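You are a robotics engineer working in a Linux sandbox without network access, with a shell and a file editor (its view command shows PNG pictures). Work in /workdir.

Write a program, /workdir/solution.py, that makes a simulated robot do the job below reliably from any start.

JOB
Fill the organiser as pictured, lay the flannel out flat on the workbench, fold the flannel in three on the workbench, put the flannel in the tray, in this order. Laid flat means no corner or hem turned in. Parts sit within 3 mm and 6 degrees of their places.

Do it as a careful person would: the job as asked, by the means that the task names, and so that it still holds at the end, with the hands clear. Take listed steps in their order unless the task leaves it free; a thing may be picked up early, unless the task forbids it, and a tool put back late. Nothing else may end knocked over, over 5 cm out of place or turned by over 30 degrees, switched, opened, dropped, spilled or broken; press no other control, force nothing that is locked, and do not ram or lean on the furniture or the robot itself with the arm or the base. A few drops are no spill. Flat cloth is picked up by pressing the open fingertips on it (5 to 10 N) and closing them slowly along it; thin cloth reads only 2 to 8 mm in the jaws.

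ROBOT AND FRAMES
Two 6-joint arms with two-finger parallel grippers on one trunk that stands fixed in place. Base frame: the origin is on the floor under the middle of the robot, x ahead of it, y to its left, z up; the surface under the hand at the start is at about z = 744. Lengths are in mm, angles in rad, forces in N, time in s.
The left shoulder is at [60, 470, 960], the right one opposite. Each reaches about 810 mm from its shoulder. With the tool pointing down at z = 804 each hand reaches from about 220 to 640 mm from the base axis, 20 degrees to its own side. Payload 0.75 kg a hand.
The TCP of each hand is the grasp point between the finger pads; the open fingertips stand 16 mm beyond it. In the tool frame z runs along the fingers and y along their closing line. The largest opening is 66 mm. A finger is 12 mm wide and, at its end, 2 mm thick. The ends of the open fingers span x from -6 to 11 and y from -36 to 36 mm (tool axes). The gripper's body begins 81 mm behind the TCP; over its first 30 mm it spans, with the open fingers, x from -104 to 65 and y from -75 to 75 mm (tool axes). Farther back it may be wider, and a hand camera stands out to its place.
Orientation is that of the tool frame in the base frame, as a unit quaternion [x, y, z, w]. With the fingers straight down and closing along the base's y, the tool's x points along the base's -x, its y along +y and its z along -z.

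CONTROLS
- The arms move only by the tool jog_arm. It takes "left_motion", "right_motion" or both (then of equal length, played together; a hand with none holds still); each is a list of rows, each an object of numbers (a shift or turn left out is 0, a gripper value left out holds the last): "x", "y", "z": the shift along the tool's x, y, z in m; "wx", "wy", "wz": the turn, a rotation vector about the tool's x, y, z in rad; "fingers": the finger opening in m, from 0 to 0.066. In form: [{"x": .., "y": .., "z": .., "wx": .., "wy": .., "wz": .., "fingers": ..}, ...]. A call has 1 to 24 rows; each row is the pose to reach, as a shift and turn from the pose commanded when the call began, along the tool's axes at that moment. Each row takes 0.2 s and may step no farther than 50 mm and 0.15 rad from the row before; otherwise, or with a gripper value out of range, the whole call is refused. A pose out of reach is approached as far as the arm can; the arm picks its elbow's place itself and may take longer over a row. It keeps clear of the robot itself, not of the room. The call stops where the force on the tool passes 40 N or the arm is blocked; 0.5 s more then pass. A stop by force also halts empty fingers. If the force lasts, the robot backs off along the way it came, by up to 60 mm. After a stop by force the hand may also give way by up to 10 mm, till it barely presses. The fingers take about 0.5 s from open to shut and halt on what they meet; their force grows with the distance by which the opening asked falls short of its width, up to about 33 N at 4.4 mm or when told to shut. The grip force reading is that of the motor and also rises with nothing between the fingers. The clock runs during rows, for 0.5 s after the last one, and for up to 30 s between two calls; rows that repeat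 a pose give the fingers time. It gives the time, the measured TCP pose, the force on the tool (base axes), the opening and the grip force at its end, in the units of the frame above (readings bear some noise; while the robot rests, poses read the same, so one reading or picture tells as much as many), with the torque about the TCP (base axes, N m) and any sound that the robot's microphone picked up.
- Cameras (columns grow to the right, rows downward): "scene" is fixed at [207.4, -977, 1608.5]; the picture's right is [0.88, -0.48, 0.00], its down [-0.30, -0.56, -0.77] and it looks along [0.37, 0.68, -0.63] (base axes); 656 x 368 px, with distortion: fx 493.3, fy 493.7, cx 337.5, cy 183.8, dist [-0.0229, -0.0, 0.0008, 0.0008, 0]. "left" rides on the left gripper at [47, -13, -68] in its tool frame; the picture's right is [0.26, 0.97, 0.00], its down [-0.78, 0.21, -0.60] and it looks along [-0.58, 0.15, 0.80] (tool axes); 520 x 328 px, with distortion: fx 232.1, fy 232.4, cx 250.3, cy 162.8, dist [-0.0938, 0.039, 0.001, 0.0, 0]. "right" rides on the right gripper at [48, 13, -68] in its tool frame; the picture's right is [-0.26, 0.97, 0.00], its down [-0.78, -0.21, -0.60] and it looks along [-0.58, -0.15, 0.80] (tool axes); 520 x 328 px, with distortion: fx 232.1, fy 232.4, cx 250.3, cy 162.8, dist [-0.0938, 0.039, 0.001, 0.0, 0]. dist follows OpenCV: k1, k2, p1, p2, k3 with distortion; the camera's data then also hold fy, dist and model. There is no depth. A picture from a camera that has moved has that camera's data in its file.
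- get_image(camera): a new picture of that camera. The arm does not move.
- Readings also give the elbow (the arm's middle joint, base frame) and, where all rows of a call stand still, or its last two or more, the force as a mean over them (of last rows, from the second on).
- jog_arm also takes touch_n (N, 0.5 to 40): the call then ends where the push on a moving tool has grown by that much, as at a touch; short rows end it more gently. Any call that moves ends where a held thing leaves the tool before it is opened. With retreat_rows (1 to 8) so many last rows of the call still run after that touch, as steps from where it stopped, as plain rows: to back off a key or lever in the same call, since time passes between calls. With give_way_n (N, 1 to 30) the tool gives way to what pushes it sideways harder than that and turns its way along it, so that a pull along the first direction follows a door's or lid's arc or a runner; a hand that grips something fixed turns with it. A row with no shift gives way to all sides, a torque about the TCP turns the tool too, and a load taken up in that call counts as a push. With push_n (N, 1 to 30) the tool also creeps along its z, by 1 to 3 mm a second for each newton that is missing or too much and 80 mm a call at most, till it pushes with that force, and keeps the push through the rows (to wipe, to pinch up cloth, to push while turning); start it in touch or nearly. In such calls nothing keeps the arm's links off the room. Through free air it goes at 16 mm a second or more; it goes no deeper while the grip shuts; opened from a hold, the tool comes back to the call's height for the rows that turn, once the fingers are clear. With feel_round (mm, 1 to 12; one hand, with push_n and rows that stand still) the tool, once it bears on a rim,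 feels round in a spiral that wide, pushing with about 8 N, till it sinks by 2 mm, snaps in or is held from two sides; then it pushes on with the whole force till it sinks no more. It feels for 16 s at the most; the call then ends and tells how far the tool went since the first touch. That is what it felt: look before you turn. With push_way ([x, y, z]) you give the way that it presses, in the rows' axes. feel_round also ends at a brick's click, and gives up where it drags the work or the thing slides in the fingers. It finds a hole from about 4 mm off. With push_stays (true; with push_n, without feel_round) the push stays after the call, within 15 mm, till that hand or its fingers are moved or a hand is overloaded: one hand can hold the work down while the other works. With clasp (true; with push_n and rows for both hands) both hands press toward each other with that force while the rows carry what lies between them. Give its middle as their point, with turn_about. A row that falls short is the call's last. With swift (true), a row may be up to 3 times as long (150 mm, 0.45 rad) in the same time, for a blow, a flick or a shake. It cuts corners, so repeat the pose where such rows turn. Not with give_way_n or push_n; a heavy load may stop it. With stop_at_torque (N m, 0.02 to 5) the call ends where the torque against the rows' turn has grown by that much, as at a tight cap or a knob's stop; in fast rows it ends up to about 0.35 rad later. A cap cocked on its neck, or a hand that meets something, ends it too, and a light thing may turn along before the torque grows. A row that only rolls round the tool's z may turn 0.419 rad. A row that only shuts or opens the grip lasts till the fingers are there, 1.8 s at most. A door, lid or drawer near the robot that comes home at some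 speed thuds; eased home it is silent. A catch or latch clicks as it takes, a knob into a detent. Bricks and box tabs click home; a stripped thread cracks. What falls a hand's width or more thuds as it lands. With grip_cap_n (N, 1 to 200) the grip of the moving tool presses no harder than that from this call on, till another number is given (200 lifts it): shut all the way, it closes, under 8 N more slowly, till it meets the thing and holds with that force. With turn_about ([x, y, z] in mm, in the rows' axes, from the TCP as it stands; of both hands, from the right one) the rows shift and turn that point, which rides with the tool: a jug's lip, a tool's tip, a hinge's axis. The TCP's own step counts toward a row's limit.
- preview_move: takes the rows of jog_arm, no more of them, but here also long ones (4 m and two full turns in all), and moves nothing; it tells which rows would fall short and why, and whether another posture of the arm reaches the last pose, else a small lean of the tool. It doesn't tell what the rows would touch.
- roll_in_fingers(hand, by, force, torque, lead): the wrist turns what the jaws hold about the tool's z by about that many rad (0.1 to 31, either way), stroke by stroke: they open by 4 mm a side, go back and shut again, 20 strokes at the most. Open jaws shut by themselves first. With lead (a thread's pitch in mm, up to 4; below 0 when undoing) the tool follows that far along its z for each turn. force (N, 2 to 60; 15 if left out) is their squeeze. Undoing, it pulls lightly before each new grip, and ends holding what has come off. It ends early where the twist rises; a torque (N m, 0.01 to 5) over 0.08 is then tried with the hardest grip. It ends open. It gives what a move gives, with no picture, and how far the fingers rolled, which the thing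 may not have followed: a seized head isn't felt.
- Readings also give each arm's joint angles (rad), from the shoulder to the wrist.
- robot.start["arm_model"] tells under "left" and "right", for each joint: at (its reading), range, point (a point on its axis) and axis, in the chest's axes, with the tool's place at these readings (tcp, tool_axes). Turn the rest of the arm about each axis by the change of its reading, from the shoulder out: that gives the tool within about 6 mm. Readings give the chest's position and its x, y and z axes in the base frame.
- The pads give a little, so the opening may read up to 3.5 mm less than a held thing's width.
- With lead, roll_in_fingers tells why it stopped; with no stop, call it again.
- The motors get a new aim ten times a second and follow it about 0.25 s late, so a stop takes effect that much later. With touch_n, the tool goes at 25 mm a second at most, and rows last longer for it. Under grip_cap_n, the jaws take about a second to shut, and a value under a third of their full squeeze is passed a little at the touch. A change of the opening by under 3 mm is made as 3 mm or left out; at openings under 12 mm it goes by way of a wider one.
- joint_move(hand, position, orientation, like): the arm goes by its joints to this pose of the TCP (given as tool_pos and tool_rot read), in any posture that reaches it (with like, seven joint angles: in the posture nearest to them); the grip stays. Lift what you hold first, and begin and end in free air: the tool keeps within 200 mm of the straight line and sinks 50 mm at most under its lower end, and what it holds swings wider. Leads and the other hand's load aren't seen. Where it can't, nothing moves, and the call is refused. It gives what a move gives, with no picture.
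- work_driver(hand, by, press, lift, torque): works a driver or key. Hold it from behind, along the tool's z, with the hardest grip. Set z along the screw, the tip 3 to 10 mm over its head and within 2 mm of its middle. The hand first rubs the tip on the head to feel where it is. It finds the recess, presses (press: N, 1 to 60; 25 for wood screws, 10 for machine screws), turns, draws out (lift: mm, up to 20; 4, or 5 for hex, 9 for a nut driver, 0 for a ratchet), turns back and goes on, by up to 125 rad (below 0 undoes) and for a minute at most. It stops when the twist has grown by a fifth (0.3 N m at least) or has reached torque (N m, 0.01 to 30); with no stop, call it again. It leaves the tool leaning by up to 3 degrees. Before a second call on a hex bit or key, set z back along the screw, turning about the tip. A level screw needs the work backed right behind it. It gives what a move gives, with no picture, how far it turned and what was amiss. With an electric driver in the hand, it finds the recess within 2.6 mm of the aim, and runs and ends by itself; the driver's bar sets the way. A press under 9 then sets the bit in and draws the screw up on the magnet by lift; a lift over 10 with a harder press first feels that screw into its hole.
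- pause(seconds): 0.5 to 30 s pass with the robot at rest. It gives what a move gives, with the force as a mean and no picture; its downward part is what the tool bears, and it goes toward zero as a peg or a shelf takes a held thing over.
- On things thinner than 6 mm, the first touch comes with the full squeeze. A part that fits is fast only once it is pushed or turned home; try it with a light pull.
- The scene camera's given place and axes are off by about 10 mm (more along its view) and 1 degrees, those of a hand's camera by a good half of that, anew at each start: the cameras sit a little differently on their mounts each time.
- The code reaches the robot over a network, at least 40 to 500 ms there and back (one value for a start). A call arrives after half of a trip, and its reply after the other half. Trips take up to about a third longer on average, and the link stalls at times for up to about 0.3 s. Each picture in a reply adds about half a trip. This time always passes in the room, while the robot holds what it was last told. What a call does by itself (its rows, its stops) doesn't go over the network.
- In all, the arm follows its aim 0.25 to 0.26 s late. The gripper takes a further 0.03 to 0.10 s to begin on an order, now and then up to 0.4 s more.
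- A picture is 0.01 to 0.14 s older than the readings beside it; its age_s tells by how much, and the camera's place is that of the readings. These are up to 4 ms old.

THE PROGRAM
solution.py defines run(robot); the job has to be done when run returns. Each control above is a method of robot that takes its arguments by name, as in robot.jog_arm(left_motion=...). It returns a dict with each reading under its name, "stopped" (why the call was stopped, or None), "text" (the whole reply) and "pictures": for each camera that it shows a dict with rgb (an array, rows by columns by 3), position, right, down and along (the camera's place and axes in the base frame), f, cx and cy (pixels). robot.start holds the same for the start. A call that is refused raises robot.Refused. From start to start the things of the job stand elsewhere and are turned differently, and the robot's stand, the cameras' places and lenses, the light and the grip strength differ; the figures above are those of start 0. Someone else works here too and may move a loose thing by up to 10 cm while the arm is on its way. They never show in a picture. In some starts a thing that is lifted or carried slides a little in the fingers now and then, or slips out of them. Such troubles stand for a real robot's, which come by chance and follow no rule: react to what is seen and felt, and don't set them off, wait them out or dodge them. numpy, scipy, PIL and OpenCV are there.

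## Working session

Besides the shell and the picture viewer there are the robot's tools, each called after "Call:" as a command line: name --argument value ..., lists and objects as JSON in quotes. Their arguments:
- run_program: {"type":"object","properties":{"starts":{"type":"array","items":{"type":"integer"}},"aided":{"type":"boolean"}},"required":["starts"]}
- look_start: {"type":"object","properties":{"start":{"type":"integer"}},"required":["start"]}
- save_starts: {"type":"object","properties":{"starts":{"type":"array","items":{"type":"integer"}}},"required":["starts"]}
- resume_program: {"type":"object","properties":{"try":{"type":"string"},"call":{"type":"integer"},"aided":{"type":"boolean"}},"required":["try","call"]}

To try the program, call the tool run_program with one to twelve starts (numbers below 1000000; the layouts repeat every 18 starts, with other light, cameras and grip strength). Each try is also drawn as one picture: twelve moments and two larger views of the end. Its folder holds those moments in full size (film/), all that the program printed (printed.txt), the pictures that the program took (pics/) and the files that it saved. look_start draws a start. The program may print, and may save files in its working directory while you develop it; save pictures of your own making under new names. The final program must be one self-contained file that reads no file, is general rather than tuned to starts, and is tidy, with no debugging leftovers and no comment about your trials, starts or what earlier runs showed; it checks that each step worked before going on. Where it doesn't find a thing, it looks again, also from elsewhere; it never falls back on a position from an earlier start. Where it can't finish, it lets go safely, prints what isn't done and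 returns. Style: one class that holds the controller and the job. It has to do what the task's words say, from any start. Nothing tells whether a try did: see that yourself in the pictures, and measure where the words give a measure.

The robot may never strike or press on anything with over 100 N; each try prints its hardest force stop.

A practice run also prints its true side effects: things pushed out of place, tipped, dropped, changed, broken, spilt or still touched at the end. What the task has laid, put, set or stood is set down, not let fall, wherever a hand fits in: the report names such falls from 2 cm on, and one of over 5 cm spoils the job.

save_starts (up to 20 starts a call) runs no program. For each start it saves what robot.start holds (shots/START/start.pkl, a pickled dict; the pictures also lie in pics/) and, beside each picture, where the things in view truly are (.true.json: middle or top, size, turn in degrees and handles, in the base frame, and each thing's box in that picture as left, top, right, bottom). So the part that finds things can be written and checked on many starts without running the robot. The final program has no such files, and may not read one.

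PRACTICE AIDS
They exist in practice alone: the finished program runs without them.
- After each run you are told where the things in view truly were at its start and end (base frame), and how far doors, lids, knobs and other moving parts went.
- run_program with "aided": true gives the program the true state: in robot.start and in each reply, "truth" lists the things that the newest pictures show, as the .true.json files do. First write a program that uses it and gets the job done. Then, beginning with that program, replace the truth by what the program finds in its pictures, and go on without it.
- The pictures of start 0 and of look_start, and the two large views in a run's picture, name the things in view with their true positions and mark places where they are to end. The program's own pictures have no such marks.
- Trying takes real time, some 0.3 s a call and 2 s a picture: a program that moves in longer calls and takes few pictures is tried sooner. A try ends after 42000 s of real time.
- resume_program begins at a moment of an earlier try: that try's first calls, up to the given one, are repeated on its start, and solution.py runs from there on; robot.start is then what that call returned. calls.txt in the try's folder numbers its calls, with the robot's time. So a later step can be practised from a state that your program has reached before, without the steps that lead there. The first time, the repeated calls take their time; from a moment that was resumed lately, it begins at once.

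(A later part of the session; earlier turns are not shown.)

View /workdir/tmp/fl.png

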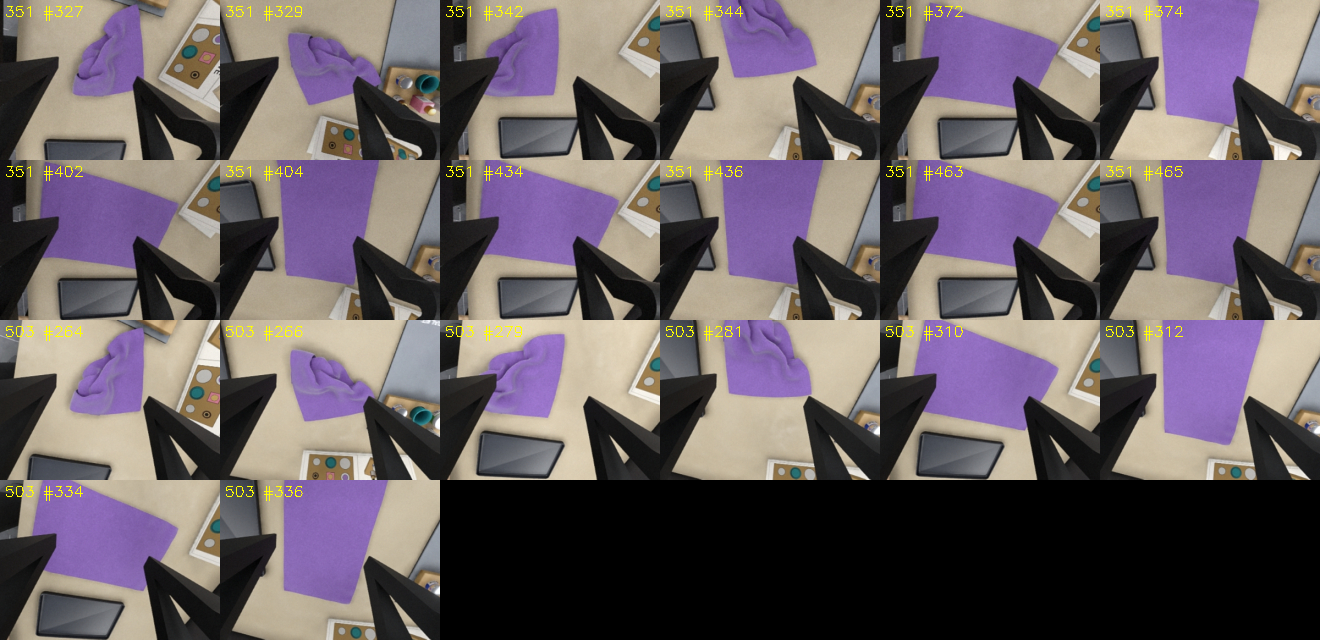

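```bash
cd /workdir && cmp solution.py tmp/solution_064.py && echo same && wc -l solution.py && ls runs | tail -3
```

```text
same
2126 solution.py
064_start465
064_start484
064_start503
```

Call:
run_program --starts '[540,559,578,597,616,635,654,673,692]' --aided false

```text
start 540: the program ran to its end; ended at 693 s after 387 calls; force stops 0; side effects: none; picture: runs/065_start540/film.png
truly, at the start (base frame, mm): cleanser bottle middle [406.0, 219.0, 801.0], turned -88.0 degrees; rose toner flask middle [407.0, 470.0, 766.0], turned -13.0 degrees; serum dropper bottle middle [331.0, 353.0, 796.0], turned -50.0 degrees; clay mask pot middle [323.0, 291.0, 780.0], turned -88.0 degrees; mask mixing cup middle [337.0, 188.0, 778.0], turned 34.0 degrees; eye balm pot middle [275.0, 372.0, 778.0], turned -168.0 degrees; flannel middle [488.0, 2.0, 766.0], its own corners [[511.0, -90.0, 752.0], [502.0, -19.0, 752.0], [526.0, 185.0, 760.0], [633.0, -32.0, 753.0]], 41% lying open; workbench top [641.0, -41.0, 749.0], turned -88.0 degrees; cloth tray top [488.0, -311.0, 753.0], turned -115.0 degrees; tray middle [488.0, -311.0, 759.0], turned -115.0 degrees; facial kit board middle [437.0, 296.0, 753.0], turned -88.0 degrees; facial organiser middle [532.0, 300.0, 770.0], turned -88.0 degrees
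truly, at the end (base frame, mm): cleanser bottle middle [560.0, 367.0, 811.0], turned -87.0 degrees; rose toner flask middle [562.0, 301.0, 809.0], turned 95.0 degrees; serum dropper bottle middle [566.0, 235.0, 806.0], turned -87.0 degrees; clay mask pot middle [501.0, 364.0, 790.0], turned -86.0 degrees; mask mixing cup middle [503.0, 298.0, 788.0], turned -151.0 degrees; eye balm pot middle [506.0, 233.0, 788.0], turned -88.0 degrees; flannel middle [495.0, -318.0, 763.0], its own corners [[618.0, -322.0, 768.0], [407.0, -225.0, 765.0], [359.0, -319.0, 775.0], [562.0, -429.0, 772.0]], 35% lying open; workbench top [641.0, -41.0, 749.0], turned -88.0 degrees; cloth tray top [488.0, -311.0, 753.0], turned -115.0 degrees; facial kit board middle [438.0, 296.0, 753.0], turned -88.0 degrees; tray middle [488.0, -311.0, 759.0], turned -115.0 degrees; facial organiser middle [533.0, 300.0, 770.0], turned -88.0 degrees
The job is done.

start 559: the program ran to its end; ended at 761 s after 423 calls; force stops 0; side effects: none; picture: runs/065_start559/film.png
truly, at the start (base frame, mm): cleanser bottle middle [362.0, 408.0, 797.0], turned -180.0 degrees; rose toner flask middle [303.0, 448.0, 795.0], turned -6.0 degrees; serum dropper bottle middle [351.0, 550.0, 758.0], turned -175.0 degrees; clay mask pot middle [282.0, 377.0, 776.0], turned -84.0 degrees; mask mixing cup middle [265.0, 289.0, 774.0], turned -88.0 degrees; eye balm pot middle [244.0, 469.0, 774.0], turned 108.0 degrees; flannel middle [467.0, 99.0, 762.0], its own corners [[495.0, 8.0, 748.0], [482.0, 79.0, 748.0], [492.0, 285.0, 756.0], [614.0, 74.0, 749.0]], 41% lying open; workbench top [622.0, 66.0, 745.0], turned -84.0 degrees; cloth tray top [507.0, -285.0, 749.0], turned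 -109.0 degrees; facial kit board middle [397.0, 389.0, 749.0], turned -84.0 degrees; facial organiser middle [491.0, 399.0, 766.0], turned -84.0 degrees; tray middle [507.0, -285.0, 755.0], turned -109.0 degrees; facial leaflet middle [730.0, 348.0, 878.0], turned -97.0 degrees
truly, at the end (base frame, mm): cleanser bottle middle [515.0, 468.0, 807.0], turned -84.0 degrees; rose toner flask middle [522.0, 402.0, 805.0], turned -83.0 degrees; serum dropper bottle middle [529.0, 337.0, 802.0], turned -85.0 degrees; clay mask pot middle [455.0, 461.0, 786.0], turned -83.0 degrees; mask mixing cup middle [462.0, 396.0, 784.0], turned 72.0 degrees; eye balm pot middle [469.0, 330.0, 784.0], turned -82.0 degrees; flannel middle [501.0, -283.0, 758.0], its own corners [[631.0, -268.0, 758.0], [401.0, -202.0, 758.0], [368.0, -313.0, 770.0], [598.0, -379.0, 760.0]], 37% lying open; workbench top [622.0, 66.0, 745.0], turned -84.0 degrees; cloth tray top [507.0, -285.0, 749.0], turned -109.0 degrees; facial kit board middle [397.0, 389.0, 749.0], turned -84.0 degrees; facial organiser middle [491.0, 399.0, 766.0], turned -84.0 degrees; tray middle [507.0, -285.0, 755.0], turned -109.0 degrees
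The job is done.

start 578: the program ran to its end; ended at 742 s after 423 calls; force stops 0; side effects: none; picture: runs/065_start578/film.png
truly, at the start (base frame, mm): cleanser bottle middle [374.0, 284.0, 789.0], turned -83.0 degrees; rose toner flask middle [338.0, 528.0, 754.0], turned 39.0 degrees; serum dropper bottle middle [285.0, 444.0, 784.0], turned -179.0 degrees; clay mask pot middle [256.0, 341.0, 768.0], turned -175.0 degrees; mask mixing cup middle [294.0, 271.0, 766.0], turned -83.0 degrees; eye balm pot middle [229.0, 430.0, 766.0], turned 50.0 degrees; flannel middle [473.0, 73.0, 754.0], its own corners [[503.0, -17.0, 740.0], [489.0, 53.0, 740.0], [496.0, 259.0, 748.0], [621.0, 51.0, 741.0]], 41% lying open; cloth tray top [486.0, -319.0, 741.0], turned -64.0 degrees; facial organiser middle [493.0, 374.0, 758.0], turned -83.0 degrees; facial kit board middle [399.0, 362.0, 741.0], turned -83.0 degrees; tray middle [486.0, -319.0, 747.0], turned -64.0 degrees; facial leaflet middle [768.0, 316.0, 870.0], turned -82.0 degrees
truly, at the end (base frame, mm): cleanser bottle middle [516.0, 443.0, 799.0], turned -83.0 degrees; rose toner flask middle [524.0, 377.0, 797.0], turned 97.0 degrees; serum dropper bottle middle [532.0, 311.0, 794.0], turned -83.0 degrees; clay mask pot middle [457.0, 435.0, 778.0], turned -80.0 degrees; mask mixing cup middle [465.0, 370.0, 776.0], turned 96.0 degrees; eye balm pot middle [473.0, 305.0, 776.0], turned -81.0 degrees; flannel middle [485.0, -327.0, 751.0], its own corners [[389.0, -409.0, 751.0], [613.0, -317.0, 752.0], [576.0, -234.0, 762.0], [374.0, -299.0, 757.0]], 36% lying open; workbench top [630.0, 43.0, 737.0], turned -83.0 degrees; cloth tray top [486.0, -319.0, 741.0], turned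 -64.0 degrees; facial kit board middle [399.0, 362.0, 741.0], turned -83.0 degrees; facial organiser middle [494.0, 374.0, 758.0], turned -83.0 degrees; tray middle [486.0, -319.0, 747.0], turned -64.0 degrees
The job is done.

start 597: the program ran to its end; ended at 1961 s after 949 calls; force stops 0; side effects: none; picture: runs/065_start597/film.png
truly, at the start (base frame, mm): cleanser bottle middle [292.0, 441.0, 766.0], turned -2.0 degrees; rose toner flask middle [399.0, 307.0, 797.0], turned 92.0 degrees; serum dropper bottle middle [402.0, 256.0, 794.0], turned -91.0 degrees; clay mask pot middle [300.0, 287.0, 778.0], turned 64.0 degrees; mask mixing cup middle [321.0, 180.0, 776.0], turned -91.0 degrees; eye balm pot middle [417.0, 375.0, 776.0], turned 80.0 degrees; flannel middle [469.0, -41.0, 764.0], its own corners [[486.0, -135.0, 750.0], [482.0, -63.0, 750.0], [518.0, 140.0, 758.0], [612.0, -84.0, 751.0]], 41% lying open; workbench top [619.0, -94.0, 747.0], turned -91.0 degrees; cloth tray top [446.0, -424.0, 751.0], turned -108.0 degrees; tray middle [446.0, -424.0, 757.0], turned -108.0 degrees; facial kit board middle [437.0, 255.0, 751.0], turned -91.0 degrees; facial organiser middle [532.0, 253.0, 768.0], turned -91.0 degrees
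truly, at the end (base frame, mm): cleanser bottle middle [292.0, 441.0, 766.0], turned -2.0 degrees; serum dropper bottle middle [564.0, 186.0, 804.0], turned -79.0 degrees; mask mixing cup middle [505.0, 252.0, 786.0], turned -154.0 degrees; eye balm pot middle [503.0, 186.0, 786.0], turned -91.0 degrees; flannel middle [469.0, -41.0, 764.0], its own corners [[486.0, -135.0, 750.0], [482.0, -63.0, 750.0], [518.0, 140.0, 758.0], [612.0, -84.0, 751.0]], 41% lying open; workbench top [619.0, -94.0, 747.0], turned -91.0 degrees; cloth tray top [446.0, -424.0, 751.0], turned -108.0 degrees; tray middle [446.0, -424.0, 757.0], turned -108.0 degrees; facial kit board middle [438.0, 255.0, 751.0], turned -91.0 degrees; facial organiser middle [534.0, 252.0, 768.0], turned -91.0 degrees
Not done: fill the organiser; lay the flannel out flat; fold it in three; put it in the tray (the cleanser was not found).

start 616: the program ran to its end; ended at 791 s after 368 calls; force stops 0; side effects: none; picture: runs/065_start616/film.png
truly, at the start (base frame, mm): cleanser bottle middle [408.0, 319.0, 797.0], turned -91.0 degrees; rose toner flask middle [411.0, 468.0, 795.0], turned -91.0 degrees; serum dropper bottle middle [288.0, 482.0, 792.0], turned -61.0 degrees; clay mask pot middle [345.0, 393.0, 776.0], turned 2.0 degrees; mask mixing cup middle [297.0, 298.0, 774.0], turned -156.0 degrees; eye balm pot middle [338.0, 501.0, 774.0], turned -177.0 degrees; flannel middle [476.0, 96.0, 762.0], its own corners [[493.0, 3.0, 748.0], [489.0, 74.0, 748.0], [525.0, 277.0, 756.0], [619.0, 53.0, 749.0]], 41% lying open; workbench top [626.0, 43.0, 745.0], turned -91.0 degrees; cloth tray top [432.0, -193.0, 749.0], turned -103.0 degrees; tray middle [432.0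, -193.0, 755.0], turned -103.0 degrees; facial kit board middle [444.0, 393.0, 749.0], turned -91.0 degrees; facial organiser middle [539.0, 390.0, 766.0], turned -91.0 degrees; facial leaflet middle [760.0, 294.0, 878.0], turned -91.0 degrees
truly, at the end (base frame, mm): cleanser bottle middle [572.0, 456.0, 807.0], turned -91.0 degrees; rose toner flask middle [571.0, 390.0, 805.0], turned -91.0 degrees; serum dropper bottle middle [569.0, 324.0, 802.0], turned -91.0 degrees; clay mask pot middle [512.0, 457.0, 786.0], turned -92.0 degrees; mask mixing cup middle [511.0, 390.0, 784.0], turned 42.0 degrees; eye balm pot middle [509.0, 325.0, 784.0], turned -90.0 degrees; flannel middle [442.0, -197.0, 760.0], its own corners [[570.0, -178.0, 765.0], [335.0, -124.0, 758.0], [311.0, -223.0, 771.0], [545.0, -280.0, 769.0]], 35% lying open; cloth tray top [432.0, -193.0, 749.0], turned -103.0 degrees; facial kit board middle [445.0, 393.0, 749.0], turned -91.0 degrees; facial organiser middle [540.0, 390.0, 766.0], turned -91.0 degrees; tray middle [432.0, -193.0, 755.0], turned -103.0 degrees
The job is done.

start 635: the program ran to its end; ended at 793 s after 410 calls; force stops 0; side effects: none; picture: runs/065_start635/film.png
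truly, at the start (base frame, mm): cleanser bottle middle [415.0, 384.0, 794.0], turned -91.0 degrees; rose toner flask middle [419.0, 534.0, 792.0], turned -91.0 degrees; serum dropper bottle middle [417.0, 459.0, 789.0], turned -91.0 degrees; clay mask pot middle [350.0, 478.0, 773.0], turned -38.0 degrees; mask mixing cup middle [299.0, 354.0, 771.0], turned -63.0 degrees; eye balm pot middle [305.0, 581.0, 771.0], turned -21.0 degrees; flannel middle [484.0, 162.0, 759.0], its own corners [[501.0, 68.0, 745.0], [497.0, 140.0, 745.0], [533.0, 343.0, 753.0], [627.0, 119.0, 746.0]], 41% lying open; workbench top [634.0, 109.0, 742.0], turned -91.0 degrees; cloth tray top [427.0, -93.0, 746.0], turned -84.0 degrees; tray middle [427.0, -93.0, 752.0], turned -84.0 degrees; facial kit board middle [452.0, 458.0, 746.0], turned -91.0 degrees; facial organiser middle [547.0, 456.0, 763.0], turned -91.0 degrees
truly, at the end (base frame, mm): cleanser bottle middle [578.0, 521.0, 804.0], turned -90.0 degrees; rose toner flask middle [578.0, 456.0, 802.0], turned -90.0 degrees; serum dropper bottle middle [575.0, 390.0, 799.0], turned -92.0 degrees; clay mask pot middle [519.0, 522.0, 783.0], turned -92.0 degrees; mask mixing cup middle [517.0, 456.0, 781.0], turned 109.0 degrees; eye balm pot middle [517.0, 391.0, 781.0], turned -94.0 degrees; flannel middle [425.0, -93.0, 756.0], its own corners [[531.0, -28.0, 768.0], [294.0, -67.0, 762.0], [322.0, -170.0, 767.0], [558.0, -132.0, 754.0]], 36% lying open; workbench top [634.0, 109.0, 742.0], turned -91.0 degrees; cloth tray top [427.0, -93.0, 746.0], turned -84.0 degrees; facial kit board middle [452.0, 458.0, 746.0], turned -91.0 degrees; facial organiser middle [547.0, 456.0, 763.0], turned -91.0 degrees
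The job is done.

start 654: the program ran to its end; ended at 1270 s after 601 calls; force stops 0; side effects: none; picture: runs/065_start654/film.png
truly, at the start (base frame, mm): cleanser bottle middle [375.0, 282.0, 797.0], turned -83.0 degrees; rose toner flask middle [355.0, 454.0, 795.0], turned -119.0 degrees; serum dropper bottle middle [334.0, 392.0, 792.0], turned 1.0 degrees; clay mask pot middle [266.0, 373.0, 776.0], turned -51.0 degrees; mask mixing cup middle [307.0, 215.0, 771.0], turned -172.0 degrees; eye balm pot middle [288.0, 444.0, 774.0], turned 99.0 degrees; flannel middle [474.0, 71.0, 762.0], its own corners [[504.0, -19.0, 748.0], [490.0, 51.0, 747.0], [497.0, 257.0, 756.0], [622.0, 49.0, 749.0]], 41% lying open; workbench top [631.0, 40.0, 745.0], turned -83.0 degrees; cloth tray top [472.0, -188.0, 749.0], turned -106.0 degrees; facial kit board middle [401.0, 360.0, 749.0], turned -83.0 degrees; facial organiser middle [495.0, 372.0, 766.0], turned -83.0 degrees; tray middle [472.0, -188.0, 755.0], turned -106.0 degrees; facial leaflet middle [769.0, 365.0, 877.0], turned -64.0 degrees
truly, at the end (base frame, mm): cleanser bottle middle [518.0, 440.0, 807.0], turned -82.0 degrees; rose toner flask middle [525.0, 375.0, 805.0], turned -80.0 degrees; serum dropper bottle middle [534.0, 309.0, 802.0], turned -84.0 degrees; clay mask pot middle [457.0, 434.0, 786.0], turned -83.0 degrees; mask mixing cup middle [465.0, 367.0, 784.0], turned 18.0 degrees; eye balm pot middle [474.0, 302.0, 784.0], turned -86.0 degrees; flannel middle [479.0, -196.0, 759.0], its own corners [[606.0, -185.0, 757.0], [375.0, -128.0, 758.0], [348.0, -218.0, 777.0], [574.0, -287.0, 775.0]], 36% lying open; workbench top [631.0, 40.0, 745.0], turned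 -83.0 degrees; cloth tray top [472.0, -189.0, 749.0], turned -106.0 degrees; facial kit board middle [401.0, 360.0, 749.0], turned -83.0 degrees; facial organiser middle [495.0, 372.0, 766.0], turned -83.0 degrees; tray middle [472.0, -189.0, 755.0], turned -106.0 degrees
The job is done.

start 673: the program ran to its end; ended at 715 s after 405 calls; force stops 0; side effects: none; picture: runs/065_start673/film.png
truly, at the start (base frame, mm): cleanser bottle middle [398.0, 315.0, 791.0], turned -89.0 degrees; rose toner flask middle [396.0, 465.0, 789.0], turned -89.0 degrees; serum dropper bottle middle [289.0, 447.0, 786.0], turned 126.0 degrees; clay mask pot middle [317.0, 389.0, 770.0], turned -89.0 degrees; mask mixing cup middle [286.0, 311.0, 768.0], turned -119.0 degrees; eye balm pot middle [321.0, 500.0, 768.0], turned 107.0 degrees; flannel middle [475.0, 96.0, 756.0], its own corners [[495.0, 3.0, 742.0], [488.0, 74.0, 742.0], [517.0, 278.0, 750.0], [619.0, 58.0, 743.0]], 41% lying open; workbench top [627.0, 48.0, 739.0], turned -89.0 degrees; cloth tray top [450.0, -217.0, 743.0], turned -94.0 degrees; tray middle [450.0, -217.0, 749.0], turned -94.0 degrees; facial kit board middle [432.0, 391.0, 743.0], turned -89.0 degrees; facial organiser middle [527.0, 392.0, 760.0], turned -89.0 degrees
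truly, at the end (base frame, mm): cleanser bottle middle [558.0, 459.0, 801.0], turned -88.0 degrees; rose toner flask middle [558.0, 393.0, 799.0], turned -89.0 degrees; serum dropper bottle middle [559.0, 326.0, 796.0], turned -90.0 degrees; clay mask pot middle [498.0, 458.0, 780.0], turned -88.0 degrees; mask mixing cup middle [498.0, 392.0, 778.0], turned 58.0 degrees; eye balm pot middle [498.0, 325.0, 778.0], turned -90.0 degrees; flannel middle [451.0, -225.0, 752.0], its own corners [[572.0, -167.0, 753.0], [331.0, -185.0, 752.0], [334.0, -303.0, 760.0], [573.0, -282.0, 758.0]], 36% lying open; workbench top [627.0, 48.0, 739.0], turned -89.0 degrees; cloth tray top [450.0, -217.0, 743.0], turned -94.0 degrees; facial kit board middle [433.0, 391.0, 743.0], turned -89.0 degrees; facial organiser middle [528.0, 392.0, 760.0], turned -89.0 degrees; tray middle [450.0, -217.0, 749.0], turned -94.0 degrees
The job is done.

start 692: the program ran to its end; ended at 724 s after 402 calls; force stops 0; side effects: none; picture: runs/065_start692/film.png
truly, at the start (base frame, mm): cleanser bottle middle [470.0, 286.0, 792.0], turned -91.0 degrees; rose toner flask middle [450.0, 542.0, 757.0], turned -70.0 degrees; serum dropper bottle middle [471.0, 361.0, 787.0], turned -91.0 degrees; clay mask pot middle [388.0, 404.0, 771.0], turned -174.0 degrees; mask mixing cup middle [392.0, 248.0, 770.0], turned -46.0 degrees; eye balm pot middle [362.0, 468.0, 769.0], turned -178.0 degrees; flannel middle [541.0, 64.0, 758.0], its own corners [[558.0, -30.0, 744.0], [553.0, 42.0, 743.0], [588.0, 245.0, 751.0], [684.0, 22.0, 744.0]], 41% lying open; workbench top [691.0, 12.0, 740.0], turned -91.0 degrees; cloth tray top [489.0, -199.0, 744.0], turned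 -96.0 degrees; tray middle [489.0, -199.0, 750.0], turned -96.0 degrees; facial kit board middle [506.0, 360.0, 744.0], turned -91.0 degrees; facial organiser middle [601.0, 359.0, 761.0], turned -91.0 degrees
truly, at the end (base frame, mm): cleanser bottle middle [633.0, 424.0, 802.0], turned -90.0 degrees; rose toner flask middle [632.0, 359.0, 800.0], turned 89.0 degrees; serum dropper bottle middle [631.0, 292.0, 797.0], turned -88.0 degrees; clay mask pot middle [572.0, 425.0, 781.0], turned -91.0 degrees; mask mixing cup middle [572.0, 359.0, 780.0], turned 130.0 degrees; eye balm pot middle [571.0, 293.0, 779.0], turned -89.0 degrees; flannel middle [499.0, -195.0, 754.0], its own corners [[625.0, -167.0, 753.0], [386.0, -136.0, 754.0], [374.0, -230.0, 768.0], [591.0, -264.0, 768.0]], 37% lying open; workbench top [691.0, 12.0, 740.0], turned -91.0 degrees; cloth tray top [489.0, -199.0, 744.0], turned -96.0 degrees; facial kit board middle [506.0, 360.0, 744.0], turned -91.0 degrees; facial organiser middle [601.0, 359.0, 761.0], turned -91.0 degrees; tray middle [489.0, -199.0, 750.0], turned -96.0 degrees
The job is done.
```

```bash
cd /workdir; ls src; wc -l src/*; cat runs/065_start597/printed.txt; grep -v -E 's (jog_arm|get_image|preview_move|joint_move)$' runs/065*/calls.txt | head -20
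```

```text
00_head.py
05_init.py
10_math.py
20_arm.py
30_pictures.py
40_calib.py
45_clear.py
50_parts.py
60_fill.py
70_seecloth.py
80_cloth.py
85_tray.py
90_run.py
    22 src/00_head.py
    25 src/05_init.py
    73 src/10_math.py
   224 src/20_arm.py
   154 src/30_pictures.py
   275 src/40_calib.py
    44 src/45_clear.py
   269 src/50_parts.py
   366 src/60_fill.py
   195 src/70_seecloth.py
   327 src/80_cloth.py
   122 src/85_tray.py
    67 src/90_run.py
  2163 total
Not done: fill the organiser; lay the flannel out flat; fold it in three; put it in the tray (the cleanser was not found).
```

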